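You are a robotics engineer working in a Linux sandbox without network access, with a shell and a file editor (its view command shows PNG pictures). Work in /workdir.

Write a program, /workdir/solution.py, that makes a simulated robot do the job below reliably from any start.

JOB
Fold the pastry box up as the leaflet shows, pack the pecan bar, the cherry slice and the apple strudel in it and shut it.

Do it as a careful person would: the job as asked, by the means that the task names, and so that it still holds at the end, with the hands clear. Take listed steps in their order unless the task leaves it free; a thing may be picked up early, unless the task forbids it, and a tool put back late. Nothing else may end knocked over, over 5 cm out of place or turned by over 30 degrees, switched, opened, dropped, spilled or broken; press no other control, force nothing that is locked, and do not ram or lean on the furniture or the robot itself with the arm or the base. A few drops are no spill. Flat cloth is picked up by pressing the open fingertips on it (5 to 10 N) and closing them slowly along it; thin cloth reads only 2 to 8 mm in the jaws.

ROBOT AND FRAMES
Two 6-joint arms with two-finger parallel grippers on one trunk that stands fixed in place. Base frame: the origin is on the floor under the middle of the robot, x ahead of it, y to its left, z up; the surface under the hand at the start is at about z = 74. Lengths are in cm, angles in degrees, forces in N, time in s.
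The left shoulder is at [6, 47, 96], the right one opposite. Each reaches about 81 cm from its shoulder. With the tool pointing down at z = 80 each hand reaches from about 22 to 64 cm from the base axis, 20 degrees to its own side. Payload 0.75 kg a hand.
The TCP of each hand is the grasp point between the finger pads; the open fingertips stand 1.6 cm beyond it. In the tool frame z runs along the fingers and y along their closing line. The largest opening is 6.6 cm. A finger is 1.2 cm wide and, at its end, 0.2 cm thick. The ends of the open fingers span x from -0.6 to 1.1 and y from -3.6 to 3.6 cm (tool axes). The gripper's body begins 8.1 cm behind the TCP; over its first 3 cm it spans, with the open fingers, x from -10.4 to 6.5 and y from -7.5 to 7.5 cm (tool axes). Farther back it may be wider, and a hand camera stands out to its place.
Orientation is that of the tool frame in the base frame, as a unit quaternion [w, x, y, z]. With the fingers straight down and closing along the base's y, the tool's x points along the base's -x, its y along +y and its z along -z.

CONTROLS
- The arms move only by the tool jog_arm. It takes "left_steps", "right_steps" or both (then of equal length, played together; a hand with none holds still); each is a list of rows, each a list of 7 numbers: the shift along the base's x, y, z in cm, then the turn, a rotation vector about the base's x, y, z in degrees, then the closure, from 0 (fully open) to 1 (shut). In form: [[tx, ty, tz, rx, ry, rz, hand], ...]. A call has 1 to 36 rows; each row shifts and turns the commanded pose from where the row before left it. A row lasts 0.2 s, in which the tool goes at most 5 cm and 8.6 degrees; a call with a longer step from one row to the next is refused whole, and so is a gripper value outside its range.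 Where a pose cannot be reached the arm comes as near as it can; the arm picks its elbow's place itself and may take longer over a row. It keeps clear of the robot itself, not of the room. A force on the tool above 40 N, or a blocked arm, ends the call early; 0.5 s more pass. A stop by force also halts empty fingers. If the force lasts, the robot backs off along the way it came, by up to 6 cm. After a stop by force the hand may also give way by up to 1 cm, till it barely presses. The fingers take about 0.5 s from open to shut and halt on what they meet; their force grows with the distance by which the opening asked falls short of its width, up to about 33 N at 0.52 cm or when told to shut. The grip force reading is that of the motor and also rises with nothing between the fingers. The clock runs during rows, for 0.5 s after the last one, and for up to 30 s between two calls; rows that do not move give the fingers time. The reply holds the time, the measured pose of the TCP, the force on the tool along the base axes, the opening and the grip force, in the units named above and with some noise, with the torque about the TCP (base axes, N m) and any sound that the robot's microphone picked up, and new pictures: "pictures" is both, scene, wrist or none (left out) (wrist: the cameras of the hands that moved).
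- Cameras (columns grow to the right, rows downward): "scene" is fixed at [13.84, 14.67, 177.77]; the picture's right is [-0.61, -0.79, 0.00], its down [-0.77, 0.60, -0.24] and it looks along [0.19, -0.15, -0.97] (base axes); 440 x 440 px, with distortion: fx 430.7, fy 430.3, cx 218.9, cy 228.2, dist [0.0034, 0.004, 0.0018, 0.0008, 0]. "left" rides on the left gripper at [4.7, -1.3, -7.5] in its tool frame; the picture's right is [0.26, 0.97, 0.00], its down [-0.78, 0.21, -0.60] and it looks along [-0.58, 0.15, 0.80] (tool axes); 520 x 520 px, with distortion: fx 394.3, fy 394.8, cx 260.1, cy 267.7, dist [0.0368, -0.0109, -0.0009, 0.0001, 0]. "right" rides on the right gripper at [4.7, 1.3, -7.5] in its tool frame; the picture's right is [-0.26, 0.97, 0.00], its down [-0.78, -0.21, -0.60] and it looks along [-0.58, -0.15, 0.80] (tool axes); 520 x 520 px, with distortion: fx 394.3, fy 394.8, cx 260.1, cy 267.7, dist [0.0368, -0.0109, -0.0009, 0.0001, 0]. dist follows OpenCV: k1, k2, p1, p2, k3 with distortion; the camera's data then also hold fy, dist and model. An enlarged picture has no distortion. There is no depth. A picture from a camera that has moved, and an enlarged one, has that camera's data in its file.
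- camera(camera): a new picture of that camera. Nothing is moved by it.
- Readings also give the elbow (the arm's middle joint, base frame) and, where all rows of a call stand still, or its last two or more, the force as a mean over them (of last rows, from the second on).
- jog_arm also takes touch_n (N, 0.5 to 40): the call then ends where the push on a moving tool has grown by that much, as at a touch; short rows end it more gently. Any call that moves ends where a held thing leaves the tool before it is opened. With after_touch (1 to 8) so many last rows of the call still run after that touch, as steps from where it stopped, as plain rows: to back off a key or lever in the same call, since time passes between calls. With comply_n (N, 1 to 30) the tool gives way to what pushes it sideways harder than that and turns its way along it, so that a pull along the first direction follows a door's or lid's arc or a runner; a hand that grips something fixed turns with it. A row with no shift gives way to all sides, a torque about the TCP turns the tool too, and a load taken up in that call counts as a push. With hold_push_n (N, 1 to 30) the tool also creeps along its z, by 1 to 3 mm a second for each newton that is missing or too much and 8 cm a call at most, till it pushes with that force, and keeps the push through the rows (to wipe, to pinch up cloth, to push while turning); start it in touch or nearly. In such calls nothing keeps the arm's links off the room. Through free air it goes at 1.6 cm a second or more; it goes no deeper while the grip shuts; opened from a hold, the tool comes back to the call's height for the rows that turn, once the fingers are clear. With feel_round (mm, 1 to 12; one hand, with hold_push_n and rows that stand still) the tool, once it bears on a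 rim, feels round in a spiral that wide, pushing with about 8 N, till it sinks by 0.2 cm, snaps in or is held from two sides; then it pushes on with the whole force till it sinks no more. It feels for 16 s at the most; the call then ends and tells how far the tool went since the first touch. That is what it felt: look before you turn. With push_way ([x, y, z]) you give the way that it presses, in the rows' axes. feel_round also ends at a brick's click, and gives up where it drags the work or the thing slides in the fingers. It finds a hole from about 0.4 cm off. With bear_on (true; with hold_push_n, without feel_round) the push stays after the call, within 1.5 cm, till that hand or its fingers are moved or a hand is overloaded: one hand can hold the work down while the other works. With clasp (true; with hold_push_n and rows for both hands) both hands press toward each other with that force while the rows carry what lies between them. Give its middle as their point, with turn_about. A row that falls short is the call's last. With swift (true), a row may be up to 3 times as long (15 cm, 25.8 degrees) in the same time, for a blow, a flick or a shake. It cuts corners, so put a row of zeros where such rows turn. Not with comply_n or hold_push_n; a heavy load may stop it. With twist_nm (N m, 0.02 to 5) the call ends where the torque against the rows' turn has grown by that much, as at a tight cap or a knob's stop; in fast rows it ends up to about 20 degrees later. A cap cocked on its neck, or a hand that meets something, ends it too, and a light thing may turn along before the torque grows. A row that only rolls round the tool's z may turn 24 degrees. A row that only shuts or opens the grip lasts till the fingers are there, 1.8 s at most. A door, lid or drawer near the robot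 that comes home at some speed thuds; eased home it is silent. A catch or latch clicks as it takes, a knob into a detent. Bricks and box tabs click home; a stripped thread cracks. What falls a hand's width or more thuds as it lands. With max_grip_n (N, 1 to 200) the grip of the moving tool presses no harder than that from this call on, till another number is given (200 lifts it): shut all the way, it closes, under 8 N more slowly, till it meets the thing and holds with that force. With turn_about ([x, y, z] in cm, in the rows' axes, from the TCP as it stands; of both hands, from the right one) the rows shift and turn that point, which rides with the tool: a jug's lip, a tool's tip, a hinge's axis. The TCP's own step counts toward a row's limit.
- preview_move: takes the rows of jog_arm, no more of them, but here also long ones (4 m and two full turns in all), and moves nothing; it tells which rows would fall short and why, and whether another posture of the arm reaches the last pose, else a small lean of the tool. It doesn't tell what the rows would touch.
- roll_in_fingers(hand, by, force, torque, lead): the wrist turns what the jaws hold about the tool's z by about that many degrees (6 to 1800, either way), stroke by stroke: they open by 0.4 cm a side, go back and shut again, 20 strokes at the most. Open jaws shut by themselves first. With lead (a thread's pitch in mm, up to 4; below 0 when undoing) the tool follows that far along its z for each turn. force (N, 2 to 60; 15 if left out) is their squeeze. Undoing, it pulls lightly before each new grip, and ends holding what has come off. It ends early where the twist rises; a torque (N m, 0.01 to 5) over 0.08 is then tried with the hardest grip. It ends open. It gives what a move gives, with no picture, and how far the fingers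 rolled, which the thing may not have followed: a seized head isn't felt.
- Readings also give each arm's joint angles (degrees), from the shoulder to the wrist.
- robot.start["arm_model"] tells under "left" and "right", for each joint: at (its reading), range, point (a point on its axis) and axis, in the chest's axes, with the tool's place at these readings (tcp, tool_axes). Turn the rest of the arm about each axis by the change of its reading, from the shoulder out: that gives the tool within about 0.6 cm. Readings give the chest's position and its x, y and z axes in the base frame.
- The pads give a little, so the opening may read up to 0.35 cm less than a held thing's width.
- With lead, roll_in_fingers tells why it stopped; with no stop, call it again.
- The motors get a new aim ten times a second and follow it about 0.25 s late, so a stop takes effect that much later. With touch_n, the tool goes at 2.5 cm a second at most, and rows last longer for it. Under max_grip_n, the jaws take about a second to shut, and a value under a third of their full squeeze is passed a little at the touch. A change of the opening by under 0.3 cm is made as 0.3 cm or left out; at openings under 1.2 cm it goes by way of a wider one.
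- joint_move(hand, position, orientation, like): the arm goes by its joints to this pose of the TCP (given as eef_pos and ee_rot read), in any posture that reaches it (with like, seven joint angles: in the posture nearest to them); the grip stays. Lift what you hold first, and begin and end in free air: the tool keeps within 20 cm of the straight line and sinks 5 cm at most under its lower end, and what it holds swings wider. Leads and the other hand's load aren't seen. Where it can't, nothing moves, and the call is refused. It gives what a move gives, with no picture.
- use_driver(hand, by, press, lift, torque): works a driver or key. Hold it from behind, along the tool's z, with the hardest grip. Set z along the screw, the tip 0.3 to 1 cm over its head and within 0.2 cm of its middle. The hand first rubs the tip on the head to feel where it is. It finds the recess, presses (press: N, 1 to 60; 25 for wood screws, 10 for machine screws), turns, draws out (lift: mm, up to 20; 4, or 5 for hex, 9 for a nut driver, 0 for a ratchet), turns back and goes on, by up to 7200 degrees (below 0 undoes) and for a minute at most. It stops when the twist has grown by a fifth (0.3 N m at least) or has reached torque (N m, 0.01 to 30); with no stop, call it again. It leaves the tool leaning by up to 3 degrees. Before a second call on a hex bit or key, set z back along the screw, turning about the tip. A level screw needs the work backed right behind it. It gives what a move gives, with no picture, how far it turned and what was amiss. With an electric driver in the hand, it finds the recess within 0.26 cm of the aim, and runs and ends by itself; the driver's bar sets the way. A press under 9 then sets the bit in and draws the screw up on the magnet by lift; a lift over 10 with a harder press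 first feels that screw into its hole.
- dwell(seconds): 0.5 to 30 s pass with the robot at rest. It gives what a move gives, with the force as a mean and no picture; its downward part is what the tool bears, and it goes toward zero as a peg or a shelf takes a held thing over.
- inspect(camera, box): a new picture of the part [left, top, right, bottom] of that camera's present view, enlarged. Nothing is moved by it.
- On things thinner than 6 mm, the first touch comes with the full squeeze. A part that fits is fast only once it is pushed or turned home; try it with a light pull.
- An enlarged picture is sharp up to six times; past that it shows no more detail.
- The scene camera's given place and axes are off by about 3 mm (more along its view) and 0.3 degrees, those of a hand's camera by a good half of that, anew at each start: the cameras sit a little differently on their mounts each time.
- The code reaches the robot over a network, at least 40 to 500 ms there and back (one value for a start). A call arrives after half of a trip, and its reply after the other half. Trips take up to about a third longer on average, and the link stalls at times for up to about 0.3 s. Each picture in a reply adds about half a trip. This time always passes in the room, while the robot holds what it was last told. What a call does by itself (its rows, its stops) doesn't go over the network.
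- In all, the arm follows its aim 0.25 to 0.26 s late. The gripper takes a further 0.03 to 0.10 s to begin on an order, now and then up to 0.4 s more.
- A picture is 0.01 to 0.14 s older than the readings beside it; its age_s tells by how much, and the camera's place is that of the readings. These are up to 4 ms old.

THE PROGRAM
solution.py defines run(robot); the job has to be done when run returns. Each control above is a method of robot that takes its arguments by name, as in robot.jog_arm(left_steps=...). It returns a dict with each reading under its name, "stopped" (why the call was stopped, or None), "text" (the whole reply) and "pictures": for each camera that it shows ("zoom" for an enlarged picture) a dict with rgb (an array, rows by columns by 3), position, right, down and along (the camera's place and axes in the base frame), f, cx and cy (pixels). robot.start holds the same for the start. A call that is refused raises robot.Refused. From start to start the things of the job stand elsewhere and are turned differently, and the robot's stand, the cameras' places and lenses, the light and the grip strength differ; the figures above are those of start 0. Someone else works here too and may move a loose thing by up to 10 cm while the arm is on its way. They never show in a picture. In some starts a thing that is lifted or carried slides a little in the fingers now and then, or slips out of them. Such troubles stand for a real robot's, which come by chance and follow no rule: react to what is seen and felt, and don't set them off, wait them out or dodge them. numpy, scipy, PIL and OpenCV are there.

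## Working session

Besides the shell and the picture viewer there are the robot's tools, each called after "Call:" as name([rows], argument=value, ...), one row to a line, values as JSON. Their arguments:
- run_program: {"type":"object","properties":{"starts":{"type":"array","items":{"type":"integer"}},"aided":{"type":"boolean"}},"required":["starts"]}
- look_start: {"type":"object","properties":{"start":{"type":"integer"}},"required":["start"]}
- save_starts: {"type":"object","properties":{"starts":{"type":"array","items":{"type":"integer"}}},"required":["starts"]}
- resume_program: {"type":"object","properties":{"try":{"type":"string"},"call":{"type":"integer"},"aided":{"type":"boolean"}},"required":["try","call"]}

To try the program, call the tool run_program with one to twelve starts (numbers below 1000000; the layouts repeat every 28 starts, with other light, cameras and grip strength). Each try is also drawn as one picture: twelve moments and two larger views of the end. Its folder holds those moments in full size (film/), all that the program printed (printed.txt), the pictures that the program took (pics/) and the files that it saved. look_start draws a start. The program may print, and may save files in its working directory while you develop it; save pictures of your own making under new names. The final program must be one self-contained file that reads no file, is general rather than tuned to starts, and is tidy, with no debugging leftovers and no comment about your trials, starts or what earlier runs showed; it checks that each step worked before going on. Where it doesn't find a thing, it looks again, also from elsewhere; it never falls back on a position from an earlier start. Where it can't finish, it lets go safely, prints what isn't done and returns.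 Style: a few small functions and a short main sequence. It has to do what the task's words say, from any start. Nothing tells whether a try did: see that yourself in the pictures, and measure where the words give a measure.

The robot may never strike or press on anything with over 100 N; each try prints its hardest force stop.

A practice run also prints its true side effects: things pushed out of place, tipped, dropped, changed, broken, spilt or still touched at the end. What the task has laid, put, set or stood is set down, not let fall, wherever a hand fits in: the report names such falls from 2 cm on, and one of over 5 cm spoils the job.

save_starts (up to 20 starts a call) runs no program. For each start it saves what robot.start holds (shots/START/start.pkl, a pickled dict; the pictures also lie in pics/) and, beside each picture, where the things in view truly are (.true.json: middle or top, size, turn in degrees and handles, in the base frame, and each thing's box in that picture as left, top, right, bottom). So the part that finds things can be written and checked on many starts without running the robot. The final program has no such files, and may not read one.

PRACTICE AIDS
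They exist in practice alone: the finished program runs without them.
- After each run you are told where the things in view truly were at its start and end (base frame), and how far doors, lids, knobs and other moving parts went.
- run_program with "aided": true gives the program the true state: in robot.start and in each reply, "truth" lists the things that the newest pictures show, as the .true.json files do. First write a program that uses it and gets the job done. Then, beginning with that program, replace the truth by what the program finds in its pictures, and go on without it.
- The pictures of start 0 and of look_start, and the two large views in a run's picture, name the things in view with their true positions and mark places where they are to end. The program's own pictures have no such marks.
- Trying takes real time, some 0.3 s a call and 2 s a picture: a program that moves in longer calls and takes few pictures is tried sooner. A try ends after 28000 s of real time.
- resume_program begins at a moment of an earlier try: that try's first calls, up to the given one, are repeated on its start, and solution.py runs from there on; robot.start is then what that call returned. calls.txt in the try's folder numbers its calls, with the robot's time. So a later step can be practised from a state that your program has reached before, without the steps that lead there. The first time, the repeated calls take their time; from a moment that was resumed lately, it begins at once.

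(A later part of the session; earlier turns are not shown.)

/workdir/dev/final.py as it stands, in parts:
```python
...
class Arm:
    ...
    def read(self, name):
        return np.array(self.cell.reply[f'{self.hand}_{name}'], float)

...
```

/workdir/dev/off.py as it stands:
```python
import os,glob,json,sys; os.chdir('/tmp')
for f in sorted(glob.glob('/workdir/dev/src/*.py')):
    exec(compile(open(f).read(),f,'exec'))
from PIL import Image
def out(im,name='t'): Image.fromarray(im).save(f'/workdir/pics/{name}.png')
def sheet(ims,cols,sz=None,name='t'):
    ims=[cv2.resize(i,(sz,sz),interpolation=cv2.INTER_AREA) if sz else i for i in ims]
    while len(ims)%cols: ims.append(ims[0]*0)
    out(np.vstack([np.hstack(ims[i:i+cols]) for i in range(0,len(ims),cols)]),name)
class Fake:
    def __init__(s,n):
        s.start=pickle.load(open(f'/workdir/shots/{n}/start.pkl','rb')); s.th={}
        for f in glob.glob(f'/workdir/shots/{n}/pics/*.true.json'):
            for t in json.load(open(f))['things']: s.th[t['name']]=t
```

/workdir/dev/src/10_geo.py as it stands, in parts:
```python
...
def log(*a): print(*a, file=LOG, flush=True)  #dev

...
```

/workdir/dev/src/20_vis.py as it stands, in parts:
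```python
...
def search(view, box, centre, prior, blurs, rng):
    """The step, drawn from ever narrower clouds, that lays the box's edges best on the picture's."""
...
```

```bash
cd /workdir; for r in runs/097_start40 runs/097_start55; do echo "## $r"; awk '/==== pack_pastries/,/TROUBLE/' $r/log.txt | grep -vE 'spot' | tail -n 48 | cut -c1-170; done
```

```text
## runs/097_start40
899l -12.7,1.1,11.8 e-0.0,-0.1,-0.4 F1,-0,-5 w3.01/0   
900l -4.0,12.0,21.1 e-0.1,-0.2,-0.3 F-10,5,-3 w3.01/0   
901l -3.9,11.9,21.2 e-0.1,-0.2,-0.3 F0,0,-0 w6.59/0   
902   look67 q=0.67 275 [210, 275, 275, 275] step [ 0.1  0.   1.  -0.1  0.3  0. ] err [ 0.2 -0.4 -0. ] top=89±1(86) inner=89±1(94) flap=94±0(91)
903l -15.2,23.1,26.5 e-0.1,-0.2,0.1 F6,-2,3 w6.59/0   
904r -0.0,-8.5,13.3 e-0.0,-0.0,0.3 F-6,-8,2 w6.57/0   
905r 0.2,-8.3,13.4 e0.2,0.2,0.4 F-2,-3,2 w0.20/0   
906r 0.0,-8.4,6.4 e0.0,0.1,0.4 F1,1,3 w0.20/0   
907r 0.0,-8.4,6.1 e-0.0,0.1,0.1 F2,2,3 w0.20/0   
908r -0.1,-8.5,4.9 e-0.1,-0.0,-0.1 F-5,-4,5 w0.20/0   
909r -0.1,-8.5,4.8 e-0.1,-0.0,-0.2 F-1,-2,21 w0.00/0  front=90.0 RFE=90.3 
910l -5.5,21.6,27.0 e-0.2,-0.1,-0.3 F-9,3,-3 w6.59/0   
911   look68 q=0.65 232 [232, 231, 232, 231] step [ 0.1 -0.   0.  -0.   0.1  0. ] err [ 0.  -0.3 -0. ] top=89±1(86) inner=89±1(94) flap=94±0(91) RFE=89±1(90)
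912l -8.1,22.3,8.8 e0.1,-0.1,1.2 F1,0,4 w6.59/0   
913l -8.2,22.5,7.3 e-0.2,0.1,-0.2 F2,-1,3 w6.59/0   
914l -8.2,22.6,7.2 e-0.2,0.1,-0.4 F2,0,2 w3.61/0   
915l -8.3,22.6,1.5 e-0.3,0.2,-0.3 F-4,1,4 w3.61/0   
916l -7.9,22.5,1.6 e0.2,0.1,-0.2 F-6,-1,4 w3.61/0   
917l -8.0,22.4,1.9 e0.1,-0.0,0.1 F-2,0,-5 w3.61/0   
918l -8.0,22.3,2.0 e0.1,-0.1,0.2 F-1,0,0 w0.24/8   
919l -7.9,9.5,13.8 e0.1,0.3,0.1 F-7,8,-0 w0.27/9  front=90.3 lid=6.2 LFE=89.9 LW=87.4 RFE=90.5 z74.4 tilt1 
920l -7.9,9.5,13.8 e0.2,0.3,0.1 F-0,1,0 w3.95/0  back=17.8 LW=85.7 RFE=90.0 
921l -7.9,9.5,13.8 e0.2,0.3,0.1 F-1,1,0 w3.95/0   
922l -8.0,9.1,17.8 e0.1,-0.1,0.1 F2,-1,-5 w3.95/0   
==== raised call 922 t=1627.6 front=90.5 top=85.4 inner=93.7 back=17.8 lid=6.2 flap=91.1 left=89.0 LFE=90.0 LBE=92.9 LW=85.7 right=89.0 RFE=90.0 RBE=92.1 RW=67.9 @41.3,9.
923l 6.5,36.7,17.9 e-0.5,0.4,-0.1 F-8,-3,2 w3.95/0   
924l 6.6,36.7,17.9 e-0.5,0.4,-0.1 F-4,-2,-1 w6.55/0   
925l 6.9,14.0,12.6 e-0.2,6.7,4.0 F2,2,-5 w6.55/0  lid=5.9 
926l 7.4,8.7,8.3 e0.3,1.2,-0.2 F2,4,-4 w6.55/0  back=90.7 lid=12.7 LFE=90.1 RFE=90.1 
927l 6.1,6.8,8.9 e0.4,1.0,0.1 F-9,6,2 w5.35/1  lid=11.7 RBE=92.4 RW=97.7 
928l 6.1,6.0,8.3 e0.4,1.2,0.1 F-13,8,5 w5.12/3  lid=24.3 RBE=93.0 RW=99.1 
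929l 6.1,6.0,8.3 e0.4,1.2,0.0 F2,5,4 w5.12/2  lid=25.0 RBE=93.3 
930l 6.1,5.7,8.2 e0.4,0.9,-0.1 F-8,8,3 w5.10/1  lid=28.6 RBE=93.8 RW=99.9 
931l 6.1,5.6,8.1 e0.3,0.8,-0.2 F0,7,5 w5.08/1  lid=30.6 RBE=94.4 RW=100.6 
932l 5.8,5.1,7.8 e0.1,0.3,-0.5 F-5,9,3 w5.10/1  lid=38.6 RBE=96.2 RW=104.0 
933l 5.9,5.0,7.6 e0.1,0.9,-0.3 F-11,7,1 w5.17/3  lid=40.4 RBE=97.8 RW=99.3 
934l 6.2,4.7,7.3 e0.3,1.4,-0.2 F2,4,6 w5.12/2  lid=48.6 RBE=98.4 RW=85.6 
935l 6.2,4.6,7.1 e0.3,1.3,-0.4 F-7,8,5 w5.05/0  lid=52.1 RW=86.5 
936l 6.8,3.9,7.1 e0.3,1.2,-0.5 F15,-1,-2 w5.82/0  lid=61.2 
937l 6.4,2.6,7.5 e0.1,0.6,-0.3 F12,-2,-4 w4.91/0  lid=67.7 
938l 5.0,0.8,7.3 e0.2,0.5,-0.2 F13,-3,-3 w2.90/0  lid=74.4 
939r 0.0,-8.9,4.2 e0.0,-0.8,-1.2 F-8,-14,16 w1.05/2  lid=75.0 RBE=98.2 
940l 4.8,-0.2,7.3 e0.9,1.3,0.8 F-5,8,14 w0.17/0  lid=75.9 flap=91.3 RBE=99.9 
941l 4.8,-0.2,7.3 e1.2,1.3,0.8 F8,4,8 w0.17/0  RBE=101.0 
942l 4.8,-0.2,7.3 e1.5,1.3,0.8 F8,2,7 w0.17/0   
943l 4.8,-0.2,7.3 e1.7,1.4,0.8 F11,1,7 w0.18/0  RBE=100.6 
944l 4.7,-0.2,7.3 e1.8,1.4,0.9 F13,0,9 w0.20/0  RBE=99.8 
==== TROUBLE 944 the lid is stuck Traceback (most recent call last):|  File "solution.py", line 1641, in attempt|    return step(cell)|  File "solution.py", line 1591, in
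## runs/097_start55
895   look64 q=0.64 274 [79, 69, 72, 68] step [-0.1 -0.2  0.2  0.1 -0.1  0. ] err [ 0.2  0.3 -0.6] top=90±1(86) inner=90±1(94) flap=94±0(92)
896l -11.4,31.6,26.7 e-0.0,0.0,0.3 F7,-3,3 w6.61/0   
897r -6.7,-8.7,25.8 e-0.3,-0.2,0.1 F-9,-11,-5 w6.58/0   
898   look65 q=0.51 198 [140, 130, 138, 142] step [ 0.2 -0.2  0.1 -0.  -0.1  0. ] err [ 0.2  0.2 -0.5] top=90±1(86) inner=90±1(94) flap=94±0(92)
899r 0.1,-8.6,13.0 e0.1,-0.1,0.0 F9,7,-5 w6.58/0   
900r 0.1,-8.6,13.1 e0.0,-0.1,0.1 F6,3,-4 w0.20/0   
901r -0.1,-8.7,6.1 e-0.1,-0.2,0.1 F-3,-3,3 w0.20/0   
902r -0.1,-8.7,5.2 e-0.1,-0.2,0.2 F-3,-3,3 w0.20/0   
903r -0.2,-8.9,4.3 e-0.2,-0.4,-0.7 F-5,-2,13 w0.35/4   
904l -4.6,23.5,27.3 e-0.1,0.2,-0.0 F-7,6,-4 w6.61/0   
905   look66 q=0.61 206 [205, 206, 206, 206] step [ 0.  -0.2 -0.   0.1  0.1  0. ] err [ 0.2  0.3 -0.6] top=90±1(86) inner=90±1(94) flap=94±0(92)
906l -7.7,22.2,11.1 e0.7,-0.1,3.4 F6,-1,-2 w6.61/0   
907l -8.0,22.3,7.7 e0.0,-0.0,0.1 F2,1,4 w6.61/0   
908l -8.2,22.4,7.5 e-0.1,0.0,-0.1 F-1,-0,2 w3.60/0   
909l -8.0,22.2,1.8 e0.0,-0.1,-0.0 F-4,2,4 w3.60/0   
910l -7.9,22.3,1.8 e0.2,-0.1,0.0 F5,-2,-8 w3.60/0   
911l -8.1,22.4,1.8 e0.0,0.0,0.0 F5,-1,-7 w3.60/0   
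912l -8.2,22.4,1.7 e-0.1,-0.0,-0.1 F-5,-0,3 w3.60/0   
913l -8.2,22.5,1.7 e-0.1,0.1,-0.1 F2,-2,3 w3.60/0   
914l -8.4,22.6,1.6 e-0.3,0.2,-0.2 F1,-0,2 w0.26/5  LW=84.9 
915l -8.1,9.5,13.9 e-0.0,0.4,0.2 F-5,12,1 w0.29/6  lid=11.1 LW=85.2 
916l -8.3,9.3,13.8 e-0.3,0.1,0.2 F-4,6,2 w3.97/0  back=15.4 
917l -8.3,9.2,13.8 e-0.3,0.1,0.2 F-4,6,1 w3.97/0   
918l -8.4,9.2,17.5 e-0.4,0.1,-0.1 F2,-2,-5 w3.97/0   
==== raised call 918 t=1600.7 front=89.4 top=85.6 inner=93.5 back=15.4 lid=11.1 flap=92.5 left=88.9 LFE=89.6 LBE=93.2 LW=85.2 right=89.0 RFE=89.6 RBE=92.8 RW=67.2 @41.5,2
919l 6.0,34.8,17.9 e-0.9,-1.5,-0.1 F11,1,-2 w3.97/0   
920l 7.0,36.2,18.0 e-0.1,-0.0,-0.1 F11,2,-3 w3.97/0   
921l 7.0,36.2,18.0 e-0.1,-0.1,-0.1 F11,2,-4 w6.58/0   
922l 7.0,13.7,13.0 e-0.2,6.4,4.4 F-8,4,2 w6.58/0  lid=6.7 
923l 7.5,8.3,8.6 e0.4,0.8,0.2 F-7,7,3 w6.58/0  back=90.7 lid=13.7 
924l 6.1,6.3,9.1 e0.4,0.5,0.3 F-8,7,2 w5.13/2  lid=16.7 RW=97.7 
925l 6.1,5.5,8.6 e0.4,0.8,0.3 F-12,11,4 w5.13/2  lid=26.6 RBE=93.3 RW=96.8 
926l 6.1,5.5,8.5 e0.4,0.7,0.2 F-4,9,4 w5.13/2  lid=27.3 
927l 6.1,5.4,8.5 e0.4,0.6,0.2 F-3,8,7 w5.10/2  lid=28.6 RW=96.9 
928l 6.1,5.2,8.4 e0.4,0.4,0.1 F-5,11,5 w5.08/1  lid=32.0 RW=98.2 
929l 6.1,4.8,8.0 e0.3,0.7,0.0 F-11,11,4 w5.13/4  lid=38.1 RW=95.7 
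930l 6.1,4.7,7.9 e0.3,0.6,-0.0 F-11,12,3 w5.13/3  lid=39.8 RW=95.4 
931l 6.4,4.2,7.3 e0.4,1.0,-0.2 F-9,12,4 w5.13/3  lid=50.2 RBE=96.5 RW=85.9 
932l 6.8,3.4,7.2 e0.2,0.8,-0.3 F15,-4,-3 w5.89/0  lid=60.1 RBE=98.3 RW=86.6 
933l 6.3,2.4,7.6 e0.0,0.4,-0.2 F11,-5,-3 w4.90/0  lid=66.3 
934l 4.7,0.5,7.6 e-0.1,0.2,0.2 F7,-3,-2 w2.81/0  lid=71.7 
935r -0.3,-9.3,4.0 e-0.2,-1.1,-1.4 F-3,-5,7 w1.22/0  front=90.6 lid=73.5 LFE=90.9 RFE=90.9 RBE=97.0 
936l 4.9,-1.0,7.3 e0.9,0.6,0.8 F-6,11,10 w0.17/0  lid=76.0 RBE=97.3 @42.4,2.6,-3 
937l 4.7,-0.9,7.3 e1.1,0.7,0.8 F12,-6,2 w0.14/0  RBE=96.4 
938l 4.6,-0.8,7.3 e1.1,0.7,0.8 F13,-6,4 w0.17/0  RBE=94.6 
939l 4.6,-0.9,7.3 e1.2,0.7,0.8 F10,-4,7 w0.17/0  RBE=93.8 
940l 4.6,-0.8,7.2 e1.2,0.8,0.8 F11,-3,8 w0.17/0  back=90.0 lid=77.0 flap=91.5 RBE=93.2 
==== TROUBLE 940 the lid is stuck Traceback (most recent call last):|  File "solution.py", line 1641, in attempt|    return step(cell)|  File "solution.py", line 1591, in
```

```bash
cd /workdir; cat > dev/e16.py <<'P'
import glob,re
for d in sorted(glob.glob('/workdir/runs/09[2-7]_*')):
    L=open(d+'/log.txt').read().split('\n')
    try: i0=[i for i,l in enumerate(L) if l.startswith('==== pack_pastries')][0]
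    except IndexError: continue
    for i in range(i0,len(L)):
        m=re.match(r'\d+r ([-\d.]+),([-\d.]+),([-\d.]+) e\S+ F([-\d]+),([-\d]+),([-\d]+) w0\.[0-3]',L[i])
        if m and int(m[6])>11 and -9.6<float(m[2])<-7.5:
            err=[re.search(r'err \[(.*?)\]',l)[1].split() for l in L[i:i+5] if ' look' in l and 'err' in l]
            nxt=[l for l in L[i+1:i+60] if re.match(r'\d+r ',l)][:2]
            tr=[l[:50] for l in L[i:i+60] if 'TROUBLE' in l]
            print(d[-11:],m[2],m[3],'err',err[0][1] if err else '?','true Y',round(float(m[2])+float(err[0][1]),1) if err else '?','|',*[ (l.split()[1], re.findall(r'flap=\S+',l)) for l in nxt],tr)
P
python3 dev/e16.py; sed -n 1,60p dev/src/20_vis.py
```

```text
092_start10 -8.5 4.8 err 0.4 true Y -8.1 | ('0.2,-8.3,5.1', ['flap=99.6']) ('0.2,-8.3,5.1', ['flap=105.0']) []
092_start12 -8.7 4.7 err -0.2 true Y -8.9 | ('0.0,-8.3,5.1', ['flap=98.3']) ('0.0,-8.2,5.2', ['flap=111.1']) []
092_start19 -8.6 4.8 err 0. true Y -8.6 | ('0.1,-8.4,5.1', ['flap=94.8']) ('0.2,-8.3,5.2', ['flap=101.8']) []
/092_start2 -8.2 5.0 err -0. true Y -8.2 | ('0.1,-8.0,5.3', ['flap=104.2']) ('0.1,-8.0,5.4', ['flap=114.0']) []
/092_start3 -8.4 4.8 err -0.4 true Y -8.8 | ('0.0,-8.1,5.2', ['flap=102.5']) ('0.1,-8.1,5.3', ['flap=119.2']) []
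095_start19 -8.4 5.0 err 0. true Y -8.4 | ('0.1,-8.0,5.3', ['flap=100.8']) ('0.1,-7.8,5.4', ['flap=121.3']) []
095_start36 -8.5 4.8 err -0.1 true Y -8.6 | ('0.0,-8.2,5.0', ['flap=97.1']) ('0.1,-8.2,5.1', ['flap=102.8']) []
095_start37 -8.4 5.1 err 0.2 true Y -8.2 | ('0.2,-8.2,5.4', ['flap=101.2']) ('0.2,-8.1,5.5', ['flap=116.0']) []
095_start41 -8.3 5.0 err -0.3 true Y -8.6 | ('-0.1,-8.0,5.3', ['flap=103.8']) ('-0.1,-8.0,5.4', ['flap=121.7']) []
095_start48 -8.6 4.8 err -0.2 true Y -8.8 | ('0.0,-8.3,5.1', ['flap=97.6']) ('0.1,-8.2,5.2', ['flap=107.2']) []
/095_start7 -8.6 4.5 err 0.3 true Y -8.3 | ('0.3,-8.9,4.9', ['flap=93.1']) ('0.4,-8.8,5.0', ['flap=120.3']) []
096_start28 -8.5 4.9 err 0.1 true Y -8.4 | ('0.0,-8.5,5.2', ['flap=99.1']) ('0.1,-8.3,5.3', ['flap=115.9']) []
096_start33 -8.4 4.9 err 0.2 true Y -8.2 | ('0.0,-8.2,5.3', ['flap=103.3']) ('0.0,-8.1,5.3', ['flap=113.8']) []
096_start39 -8.5 4.7 err 0.2 true Y -8.3 | ('0.1,-8.3,5.0', ['flap=99.0']) ('0.1,-8.2,5.1', ['flap=110.5']) []
096_start42 -8.5 5.0 err 0.3 true Y -8.2 | ('-0.0,-8.2,5.3', ['flap=99.4']) ('0.0,-8.2,5.3', ['flap=107.9']) []
096_start43 -8.4 4.9 err 0.5 true Y -7.9 | ('0.1,-8.2,5.2', ['flap=101.6']) ('0.1,-8.2,5.2', ['flap=120.8']) []
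096_start44 -8.7 4.6 err -0.1 true Y -8.8 | ('-0.0,-8.5,4.9', ['flap=94.6']) ('0.1,-8.4,5.0', ['flap=96.4']) []
096_start46 -8.6 4.5 err 0.2 true Y -8.4 | ('-0.1,-8.5,4.8', ['flap=93.7']) ('0.1,-8.4,5.0', ['flap=102.3']) []
096_start49 -8.7 4.7 err -0.1 true Y -8.8 | ('-0.4,-8.4,4.6', []) ('-0.4,-8.0,5.1', []) ['==== TROUBLE 944 the lid is stuck Traceback (most ']
096_start49 -8.8 4.7 err -0. true Y -8.8 | ('-0.1,-8.5,5.0', ['flap=97.3']) ('-0.1,-8.5,5.1', ['flap=102.5']) []
096_start50 -8.5 4.7 err 0.1 true Y -8.4 | ('0.1,-8.4,4.9', []) ('0.1,-8.1,5.4', []) ['==== TROUBLE 1153 the left hand cannot reach x|   ', '==== TROUBLE 1189 the left hand cannot reach x|   ']
096_start50 -8.7 4.7 err -0.1 true Y -8.8 | ('0.2,-8.6,4.8', []) ('0.2,-8.2,5.2', []) ['==== TROUBLE 1189 the left hand cannot reach x|   ', '==== TROUBLE 1223 the left hand cannot reach x|   ']
096_start50 -8.7 4.7 err 0. true Y -8.7 | ('0.0,-8.6,4.8', []) ('-0.0,-8.5,5.0', []) ['==== TROUBLE 1223 the left hand cannot reach x|   ']
096_start52 -8.7 4.9 err 0. true Y -8.7 | ('0.0,-8.3,5.3', ['flap=100.7']) ('0.0,-8.3,5.3', ['flap=109.4']) []
097_start29 -8.7 4.8 err 0.2 true Y -8.5 | ('-0.4,-9.3,2.9', []) ('-0.3,-9.2,3.0', []) ['==== TROUBLE 962 the left hand cannot reach on.py"']
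097_start29 -8.6 4.8 err 0.1 true Y -8.5 | ('-0.0,-8.4,5.1', []) ('0.1,-8.4,5.1', ['flap=97.8']) []
097_start32 -8.6 5.0 err 0.1 true Y -8.5 | ('0.1,-8.3,5.3', ['flap=96.5']) ('0.2,-8.2,5.4', ['flap=101.6']) []
097_start40 -8.5 4.8 err -0.3 true Y -8.8 | ('0.0,-8.9,4.2', []) ('0.1,-8.5,4.4', []) ['==== TROUBLE 944 the lid is stuck Traceback (most ']
097_start40 -8.5 4.9 err -0.4 true Y -8.9 | ('0.0,-8.1,5.3', ['flap=99.5']) ('0.0,-8.1,5.3', ['flap=108.6']) []
097_start45 -8.2 5.1 err 0.2 true Y -8.0 | ('0.2,-7.9,5.4', ['flap=105.3']) ('0.2,-7.9,5.5', ['flap=122.6']) []
097_start47 -8.4 4.9 err -0. true Y -8.4 | ('0.1,-8.1,5.2', ['flap=102.6']) ('0.1,-7.9,5.3', ['flap=119.3']) []
097_start49 -8.4 4.7 err -0.1 true Y -8.5 | ('-0.0,-8.2,5.1', ['flap=105.1']) ('-0.1,-8.2,5.1', ['flap=121.1']) []
097_start50 -8.6 4.7 err -0.1 true Y -8.7 | ('0.1,-8.4,4.9', ['flap=91.9']) ('0.1,-8.3,5.1', ['flap=100.2']) []
097_start51 -8.6 4.9 err 0.3 true Y -8.3 | ('0.2,-8.5,5.0', []) ('0.1,-8.2,5.5', []) ['==== TROUBLE 965 the left hand cannot reach on.py"', '==== TROUBLE 972 the left hand cannot reach ay([*p', '==== TROUBLE 978 the left hand cannot reach ay([*p']
097_start53 -8.7 5.0 err -0.4 true Y -9.1 | ('0.2,-8.4,5.3', ['flap=97.3']) ('0.2,-8.4,5.4', ['flap=99.4']) []
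097_start54 -8.7 4.9 err -0.2 true Y -8.9 | ('-0.2,-8.5,5.2', ['flap=92.5']) ('-0.0,-8.3,5.4', ['flap=112.8']) []
097_start55 -8.9 4.3 err 0.3 true Y -8.6 | ('-0.3,-9.3,4.0', []) ('-0.1,-8.3,4.6', []) ['==== TROUBLE 940 the lid is stuck Traceback (most ']
097_start55 -8.6 4.7 err 0.3 true Y -8.3 | ('0.0,-8.2,5.1', ['flap=100.3']) ('0.0,-8.2,5.1', ['flap=106.3']) []
# ---------------------------------------------------------------- the box and how it is seen
THICK = 0.3


def symmetric(half):
    return half + [(-x, y) for x, y in half[::-1]]


def box_panels():
    """name: (parent, point on its crease, crease axis, outline), all on the flat blank."""
    tab = [(2.9, -18.4), (3.1, -18.7), (6.15, -18.7), (6.35, -18.4)]
    panels = {
        'base': (None, (0, 0), (1, 0), symmetric([(8.4, -8.9), (8.4, 8.9)])),
        'front': ('base', (0, -8.9), (-1, 0), symmetric([(8.55, -13.4), (8.55, -8.9)])),
        'top': ('front', (0, -13.4), (-1, 0), symmetric([(8.15, -14.1), (8.15, -13.4)])),
        'inner': ('top', (0, -14.1), (-1, 0), symmetric(tab + [(7.85, -18.4), (8.1, -14.1)])),
        'back': ('base', (0, 8.9), (1, 0), symmetric([(8.4, 8.9), (8.4, 13.4)])),
        'lid': ('back', (0, 13.4), (1, 0), symmetric([(7.95, 13.4), (7.95, 30.2)])),
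        'flap': ('lid', (0, 30.2), (1, 0), symmetric([(7.5, 30.2), (6.3, 33.9)]))}
    wing = [(7.95, 14.05), (8.7, 14.2), (9.9, 14.8), (10.85, 15.7), (11.45, 16.85), (11.65, 18.1),
            (11.65, 28.1), (7.95, 29.5)]
    for s, name in ((-1, 'left'), (1, 'right')):
        def flip(points):
            return [(s * x, y) for x, y in points][::s]
        panels[name] = ('base', (s * 8.4, 0), (0, -s),
                        flip([(8.4, -8.6), (12.9, -8.6), (12.9, 8.6), (8.4, 8.6)]))
        panels[name + ' front ear'] = (name, (0, -8.6), (-1, 0), flip(
            [(8.73, -14.4), (11.72, -14.4), (12.72, -12.4), (12.72, -8.6), (8.73, -8.6)]))
        panels[name + ' back ear'] = (name, (0, 8.6), (1, 0), flip(
            [(8.73, 8.6), (12.72, 8.6), (12.72, 11.8), (11.72, 13.8), (8.73, 13.8)]))
        panels[name + ' wing'] = ('lid', (s * 7.95, 0), (0, -s), flip(wing))
    return panels


PANELS = box_panels()
NAMES = list(PANELS)
CREASES = NAMES[1:]
SLOTS = [[(x0, -8.45), (x0, -8.0), (x1, -8.0), (x1, -8.45)] for x0, x1 in ((-6.45, -2.8), (2.8, 6.45))]


def chart_cells(points):
    return (np.asarray(points)[..., :2] + (14, 20)) * 40


def draw_chart():
    chart = np.full((2240, 1120), 255, np.uint8)
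    for i, name in enumerate(NAMES):
        cv2.fillPoly(chart, [np.int32(chart_cells(PANELS[name][3]))], i)
    return chart


CHART = draw_chart()


def panel_at(points):
    cell = np.clip(np.nan_to_num(chart_cells(points)), 0, (1119, 2239)).astype(int)
    return CHART[cell[..., 1], cell[..., 0]]


def rim_samples(step=0.25):
```

```bash
cd /workdir; awk '/==== pack_pastries/,0' runs/097_start51/log.txt | tail -n 32 | cut -c1-620; echo; grep -B12 -A6 'TROUBLE 962' runs/097_start29/log.txt | cut -c1-200
```

```text
958l 7.1,36.5,18.1 e-0.0,0.3,0.0 F-3,-1,1 w6.59/0   
959l 7.2,13.9,12.5 e0.1,6.6,3.9 F0,1,-5 w6.59/0  lid=6.1 
960l 7.6,8.5,8.3 e0.5,1.0,-0.2 F-5,4,-1 w6.59/0  back=90.7 lid=10.3 
961l 6.4,6.6,9.0 e0.7,0.7,0.2 F-16,9,1 w5.11/2  lid=11.3 RW=91.9 
962l 6.4,5.8,8.5 e0.8,1.1,0.2 F-12,10,4 w5.11/2  lid=22.1 RBE=92.9 RW=90.1 
963l 6.3,5.7,8.1 e0.7,1.0,-0.2 F21,-4,1 w5.11/0  lid=25.5 RW=92.8 
964l 6.3,5.7,8.1 e0.7,0.9,-0.1 F-13,12,2 w5.11/1  LFE=90.2 RBE=93.3 RW=93.5 
965l 6.2,5.5,7.9 e0.5,0.7,-0.4 F3,5,2 w5.11/0  lid=29.5 RBE=94.2 RW=96.0 
==== TROUBLE 965 the left hand cannot reach on.py", line 1471, in push_lid|    arm.follow([(p - aside * X, R, opening)], step=0.5, turn=3, load=force * inward)|    ~~~~~~~~~~^^^^^^^^^^^^^^^^^^^^^^^^^^^^^^^^^^^^^^^^^^^^^^^^^^^^^^^^^^^^^^^^^^^^^^|  File "solution.py", line 573, in follow|    return self.play(path + path[-1:] * rest, **options)|           ~~~~~~~~~^^^^^^^^^^^^^^^^^^^^^^^^^^^^^^^^^^^^|  File "solution.py", line 578, in play|    raise Trouble(f'the {self.hand} hand cannot reach')|<run_path>.Trouble: the left hand cannot reach|
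966l 6.2,5.6,8.0 e0.6,0.8,-0.3 F-10,6,-0 w5.11/1  lid=27.1 RBE=94.5 RW=95.7 
967l 6.6,6.1,7.8 e0.9,1.4,-0.5 F8,-3,1 w6.59/1  back=89.4 lid=18.4 RBE=93.0 RW=77.4 
968r 0.2,-8.5,5.0 e0.2,-0.1,-0.0 F-0,-2,7 w0.15/0  front=89.8 LFE=89.6 RFE=90.0 RW=77.1 
969r 0.1,-8.2,5.5 e0.1,0.3,0.5 F-2,-1,8 w1.55/0  front=89.4 back=88.9 RFE=89.6 RW=75.6 
970r 0.0,-12.0,8.0 e0.0,0.0,-0.5 F8,7,-6 w1.63/0  RW=75.2 
971r 0.1,-12.1,12.5 e0.1,-0.1,-0.4 F-1,1,-6 w1.63/0   
972r -13.5,-39.4,26.1 e-0.2,0.2,-0.3 F6,4,0 w1.63/0  LBE=93.5 
==== TROUBLE 972 the left hand cannot reach ay([*p0[:2], height]), R0)|    ~~~~~~~~^^^^^^^^^^^^^^^^^^^^^^^^^^^^^^^^^|  File "solution.py", line 614, in move|    return self.follow([(p, R)], **options)|           ~~~~~~~~~~~^^^^^^^^^^^^^^^^^^^^^|  File "solution.py", line 573, in follow|    return self.play(path + path[-1:] * rest, **options)|           ~~~~~~~~~^^^^^^^^^^^^^^^^^^^^^^^^^^^^^^^^^^^^|  File "solution.py", line 578, in play|    raise Trouble(f'the {self.hand} hand cannot reach')|<run_path>.Trouble: the left hand cannot reach|
973l 6.6,6.2,7.8 e0.9,1.4,-0.5 F4,-1,0 w6.59/1   
974l 6.6,6.2,7.8 e0.9,1.4,-0.5 F3,-1,0 w6.59/1   
975r -13.5,-39.4,26.1 e-0.3,0.2,-0.3 F5,3,-0 w1.63/0   
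976r -13.5,-39.5,26.1 e-0.3,0.2,-0.3 F6,3,1 w3.15/0   
977r -13.7,-39.5,30.9 e-0.4,0.2,-0.5 F1,0,-4 w3.15/0   
978r -13.7,-39.3,25.8 e-0.4,0.3,-0.6 F-0,1,4 w3.15/0   
==== TROUBLE 978 the left hand cannot reach ay([*p0[:2], height]), R0)|    ~~~~~~~~^^^^^^^^^^^^^^^^^^^^^^^^^^^^^^^^^|  File "solution.py", line 614, in move|    return self.follow([(p, R)], **options)|           ~~~~~~~~~~~^^^^^^^^^^^^^^^^^^^^^|  File "solution.py", line 573, in follow|    return self.play(path + path[-1:] * rest, **options)|           ~~~~~~~~~^^^^^^^^^^^^^^^^^^^^^^^^^^^^^^^^^^^^|  File "solution.py", line 578, in play|    raise Trouble(f'the {self.hand} hand cannot reach')|<run_path>.Trouble: the left hand cannot reach|
979l 6.6,6.2,7.8 e0.9,1.4,-0.5 F2,0,-1 w6.59/1   
980l 6.6,6.2,7.8 e0.9,1.4,-0.5 F3,0,-1 w6.59/0   
981r -13.7,-39.3,25.7 e-0.4,0.3,-0.8 F1,-0,4 w3.15/0   
982r -13.6,-39.3,25.6 e-0.4,0.4,-0.8 F4,1,3 w4.62/0   
983r -13.7,-39.3,31.0 e-0.5,0.3,-0.4 F1,1,-5 w4.62/0   
984r -13.7,-39.3,26.0 e-0.4,0.3,-0.4 F1,1,3 w4.62/0   
==== GAVE UP the left hand cannot reach
==== end call 986 t 1696.9 front=89.4 top=85.3 inner=93.8 back=88.3 lid=18.3 flap=91.8 left=89.0 LFE=89.6 LBE=93.4 LW=83.9 right=88.9 RFE=89.6 RBE=92.9 RW=75.0 @45.0,4.5,-3

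952l -8.0,22.4,1.7 e0.1,-0.0,-0.1 F-7,1,4 w3.51/0   
953l -7.9,22.3,1.7 e0.2,-0.1,-0.1 F-6,0,4 w0.23/10  LW=85.7 
954l -8.0,9.6,13.5 e0.1,0.4,-0.2 F-9,10,1 w0.23/9  lid=7.8 LW=86.1 
955l -8.2,9.1,13.5 e-0.1,-0.1,-0.2 F-6,6,-0 w4.03/0  back=15.5 LW=84.1 
956l -8.2,9.1,13.5 e-0.1,-0.1,-0.2 F-4,6,0 w4.03/0   
957l -8.2,9.1,17.2 e-0.1,-0.1,-0.5 F-0,0,-5 w4.03/0   
==== raised call 957 t=1691.7 front=89.3 top=85.9 inner=93.2 back=15.5 lid=7.8 flap=92.5 left=89.0 LFE=89.6 LBE=93.1 LW=84.1 right=89.0 RFE=89.6 RBE=92.4 RW=67.9 @44.4,5.6,-7
958l 7.1,36.4,18.0 e0.0,0.1,-0.1 F-1,0,2 w4.03/0   
959l 7.2,36.3,17.9 e0.1,0.1,-0.1 F-1,-0,3 w6.59/0   
960l 7.3,13.8,12.7 e0.2,6.5,4.1 F-0,1,-5 w6.59/0  front=90.6 lid=6.4 LFE=90.7 RFE=90.7 @44.8,5.4,-10 
961l 7.6,8.3,8.4 e0.5,0.8,-0.1 F-1,3,-5 w6.59/0  back=90.7 lid=9.4 
962l 6.3,6.6,8.9 e0.6,0.7,0.1 F-5,4,0 w5.17/1  RW=103.9 
==== TROUBLE 962 the left hand cannot reach on.py", line 1471, in push_lid|    arm.follow([(p - aside * X, R, opening)], step=0.5, turn=3, load=force * inward)|    ~~~~~~~~~~^^^^^^^^^^^^^^^^^^^^^^^^^^
963l 6.3,6.6,8.9 e0.6,0.8,0.1 F-15,7,1 w5.17/1  lid=8.5 RW=104.8 
964l 6.8,7.3,8.9 e1.0,1.4,0.2 F7,-1,1 w6.59/1  back=86.0 lid=4.8 RW=84.4 
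965l 6.1,6.9,11.5 e0.4,1.0,-1.1 F3,1,-8 w6.59/1  back=87.2 lid=2.6 RW=87.8 @44.6,5.7,-8 z74.7 tilt4 
967l -18.4,26.3,26.6 e0.0,0.0,0.2 F7,-2,2 w6.57/0  front=89.4 LFE=89.6 RFE=89.6 RW=87.5 @40.6,5.6,13 
968r -0.4,-9.3,2.9 e-0.4,-0.7,-2.1 F1,2,-7 w0.25/0   
969r -0.3,-9.2,3.0 e-0.3,-0.7,-1.9 F1,1,-7 w1.74/0   @40.5,6.2,13 
```

```bash
cd /workdir; cat dev/dry.py; grep -h TROUBLE runs/097_*/log.txt runs/096_*/log.txt | cut -c1-70
```

```text
exec(open('/workdir/dev/off.py').read())
# kinematic dry run: perfect arms, perfect sight
def dry(n,verbose=0):
    f=Fake(n); c=HOOK.cell=Cell(f); th=f.th; stat={}; cur=['']
    t=th['pastry box']; P={k:(np.array([*th[k]['centre'][:2],75.6]),th[k]['yaw']) for k in PASTRIES if k in th}
    if len(P)<3:
        import lay; 
        k=list(P)[0]; i=list(PASTRIES).index(k)
        for j,m in enumerate(PASTRIES): P.setdefault(m,(P[k][0]+7.4*(j-i)*Rz(P[k][1])[:,0],P[k][1]))
    body=np.array([(x,y,z) for z in(-8.1,-11) for x,y in((2.9,7.5),(2.9,-7.5),(-2.1,7.5),(-2.1,-7.5),(6.5,3),(6.5,-3),(-10.4,3),(-10.4,-3))])
    def note(k,v):
        import inspect as I
        names=[fr.function for fr in I.stack(0) if fr.function in('slide','carry','crease','fold_ear','lift_front','roll_front','press_tabs','hold','take_pastry','lay_pastry','shut_lid','survey','park')]
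        key=(k,(names[0] if names else cur[0])+(CUR[0] if names[:1] in(['crease'],['fold_ear']) else '')); stat[key]=min(stat.get(key,99),v)
    def play(arm,path,load=None,**o):
        lw=min(leeway(q) for q,_ in path); note('lee',lw)
        if lw<-1: raise Trouble(f'{arm.hand} reach {lw:.0f} {path[int(np.argmin([leeway(q) for q,_ in path]))][0].round()}')
        st=pa=99
        for q,g in path[::2]+path[-1:]:
            p,R=arm.true(q); w=6.6*(1-g); pts=np.vstack([body]+[finger_corners(s,w)[:4]*(1-t)+t*np.array([(x,s*y,-8.1) for x in(-2.1,2.9) for y in(3,7.5)]) for s in(1,-1) for t in (0,.25,.5)])@R.T+p
            st=min(st,np.maximum(pts[:,0]-17.5,pts[:,2]-82.8).min())
            if cur[0] not in('pack_pastries','shut_box'):
                for m,(mid,yaw) in P.items():
                    d=np.abs((pts-mid)@Rz(yaw))-[2,5,1.6]; pa=min(pa,d.max(1).min())
                    if V and d.max(1).min()<.6: print(m,d.max(1).argmin(),pts[d.max(1).argmin()],R[:,2])
                d=np.abs((pts-P['cherry slice'][0]+1.1*UP)@Rz(P['cherry slice'][1]))-[12,8,.6]; pa=min(pa,d.max(1).min())
        note('stand',st); note('tray',pa)
        arm.q,arm.grip=path[-1]
        if load is not None: arm.load=load
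        return True
    Arm.play=play; Arm.shortfall=lambda *a:0; Arm.wake=lambda a:None; Arm.settle=lambda a,*k:None; Arm.read_joints=lambda a:a.q; Arm.view=lambda a,h=None:None
    def read(a,k):
        if k=='opening': return max(6.6*(1-a.grip),3.5 if cur[0]=='pack_pastries' else 0.25 if cur[0]=='shut_box' else 0.7)
        return 0 if k=='grip_force' else np.zeros(3)
    Arm.read=read
    def look(s,arm,maybe=(),reach=0,turn=0,held=None):
        if reach: s.box=Box([*t['centre'][:2],TABLE],Rz(t['yaw']))
        return True
    Cell.look=look; Cell.mark=lambda s,n:None; Cell.call=lambda s,*a,**k:None
    def fold(s,peak,gap,bite):
        CUR[0]=s.name
        s.arm.follow([s.pose(1,OPEN,6),s.pose(1,OPEN),s.pose(-3,OPEN),s.pose(ROCK,4),s.pose(ROCK,OPEN),s.pose(8,OPEN),s.pose(8,OPEN,6)],turn=6)
        return 26 if s.name=='inner' else 75 if s.name in('left','right') else 92 if s.name=='flap' else 86 if s.name=='left wing' else 64
    Pinch.fold=fold
    G=globals(); G['spot']=lambda v,w,name,centre,reach,least=0:P[name]; G['tints']=lambda v:0; c.wood=0
    lp=ORIG['lay_pastry']
    def lay_p(cell,name,R): lp(cell,name,R); P[name]=(cell.at(LANES[name][1],0,1.6),cell.box.yaw())
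    G['lay_pastry']=lay_p
    tip0=ORIG['tip']; Arm.tip=lambda a: tip0(a)-(UP*2 if cur[0]=='fold_front' and a.hand=='right' else 0)
    def pt(cell): cell.clicks+=0; ORIG['press_tabs'](cell); return True
    G['press_tabs']=pt
    places=[]; cy=ORIG['carry']
    def car(cell,goal):
        b=cell.box; mid,yaw=P['cherry slice']; worst=99; out=np.array([(x,y,0) for x in np.arange(-8,8.1,2) for y in ([-18.7] if b.angles['front']<20 else [-12.3] if b.angles['front']<80 else [-9.1])])
        g=np.array([-9,3,0.])
        for u in np.linspace(0,1,11):
            R=Rz(b.yaw()+u*(goal.yaw()-b.yaw())); p=(1-u)*(b.p+b.R@g)+u*(goal.p+goal.R@g)-R@g
            worst=min(worst,(np.abs((out@R.T+p-mid)@Rz(yaw))[:,:2]-[12,8]).max(1).min())
        cy(cell,goal); places.append(f'({goal.p[0]:.0f},{goal.p[1]:.1f},{goal.yaw():.0f}|{worst:.1f})')
    G['carry']=car
    err=''
    for step,_,_ in STEPS:
        cur[0]=step.__name__
        try: step(c)
        except Trouble as e: err=f'!!{cur[0]}: {e} '+','.join(fr.name for fr in traceback.extract_tb(e.__traceback__))[4:]; break
    print(n,*places,' '.join(f'{k[0]}:{k[1]}={v:.1f}' for k,v in stat.items() if v<{'lee':6,'stand':.5,'tray':.6}[k[0]]),err)
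CUR=['']; V=len(sys.argv)==2
ORIG={'lay_pastry':lay_pastry,'tip':Arm.tip,'press_tabs':press_tabs,'carry':carry}
A0=dict(Arm.__dict__)
for n in map(int,sys.argv[1:]) if sys.argv[1:] else range(28):
    Arm.read,Arm.read_joints=A0['read'],A0['read_joints']; dry(n)
==== TROUBLE 377 the front wall does not come up Traceback (most recen
==== TROUBLE 962 the left hand cannot reach on.py", line 1471, in push
==== TROUBLE 918 the right wing panel does not stay up Traceback (most
==== TROUBLE 1168 the apple strudel does not come to lie in the box Tr
==== TROUBLE 1441 the apple strudel does not come to lie in the box Tr
==== TROUBLE 1631 the apple strudel does not come to lie in the box Tr
==== TROUBLE 944 the lid is stuck Traceback (most recent call last):| 
==== TROUBLE 876 the apple strudel was not found Traceback (most recen
==== TROUBLE 965 the left hand cannot reach on.py", line 1471, in push
==== TROUBLE 972 the left hand cannot reach ay([*p0[:2], height]), R0)
==== TROUBLE 978 the left hand cannot reach ay([*p0[:2], height]), R0)
==== TROUBLE 940 the lid is stuck Traceback (most recent call last):| 
==== TROUBLE 771 the pecan bar was not found Traceback (most recent ca
==== TROUBLE 800 the pecan bar was not found Traceback (most recent ca
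==== TROUBLE 829 the pecan bar was not found Traceback (most recent ca
==== TROUBLE 944 the lid is stuck Traceback (most recent call last):| 
==== TROUBLE 270 the left panel does not stay up Traceback (most recen
==== TROUBLE 1153 the left hand cannot reach x|    shut_lid(cell)|    
==== TROUBLE 1189 the left hand cannot reach x|    shut_lid(cell)|    
==== TROUBLE 1223 the left hand cannot reach x|    shut_lid(cell)|    
==== TROUBLE 825 the pecan bar was not found Traceback (most recent ca
==== TROUBLE 859 the pecan bar was not found Traceback (most recent ca
==== TROUBLE 893 the pecan bar was not found Traceback (most recent ca
```

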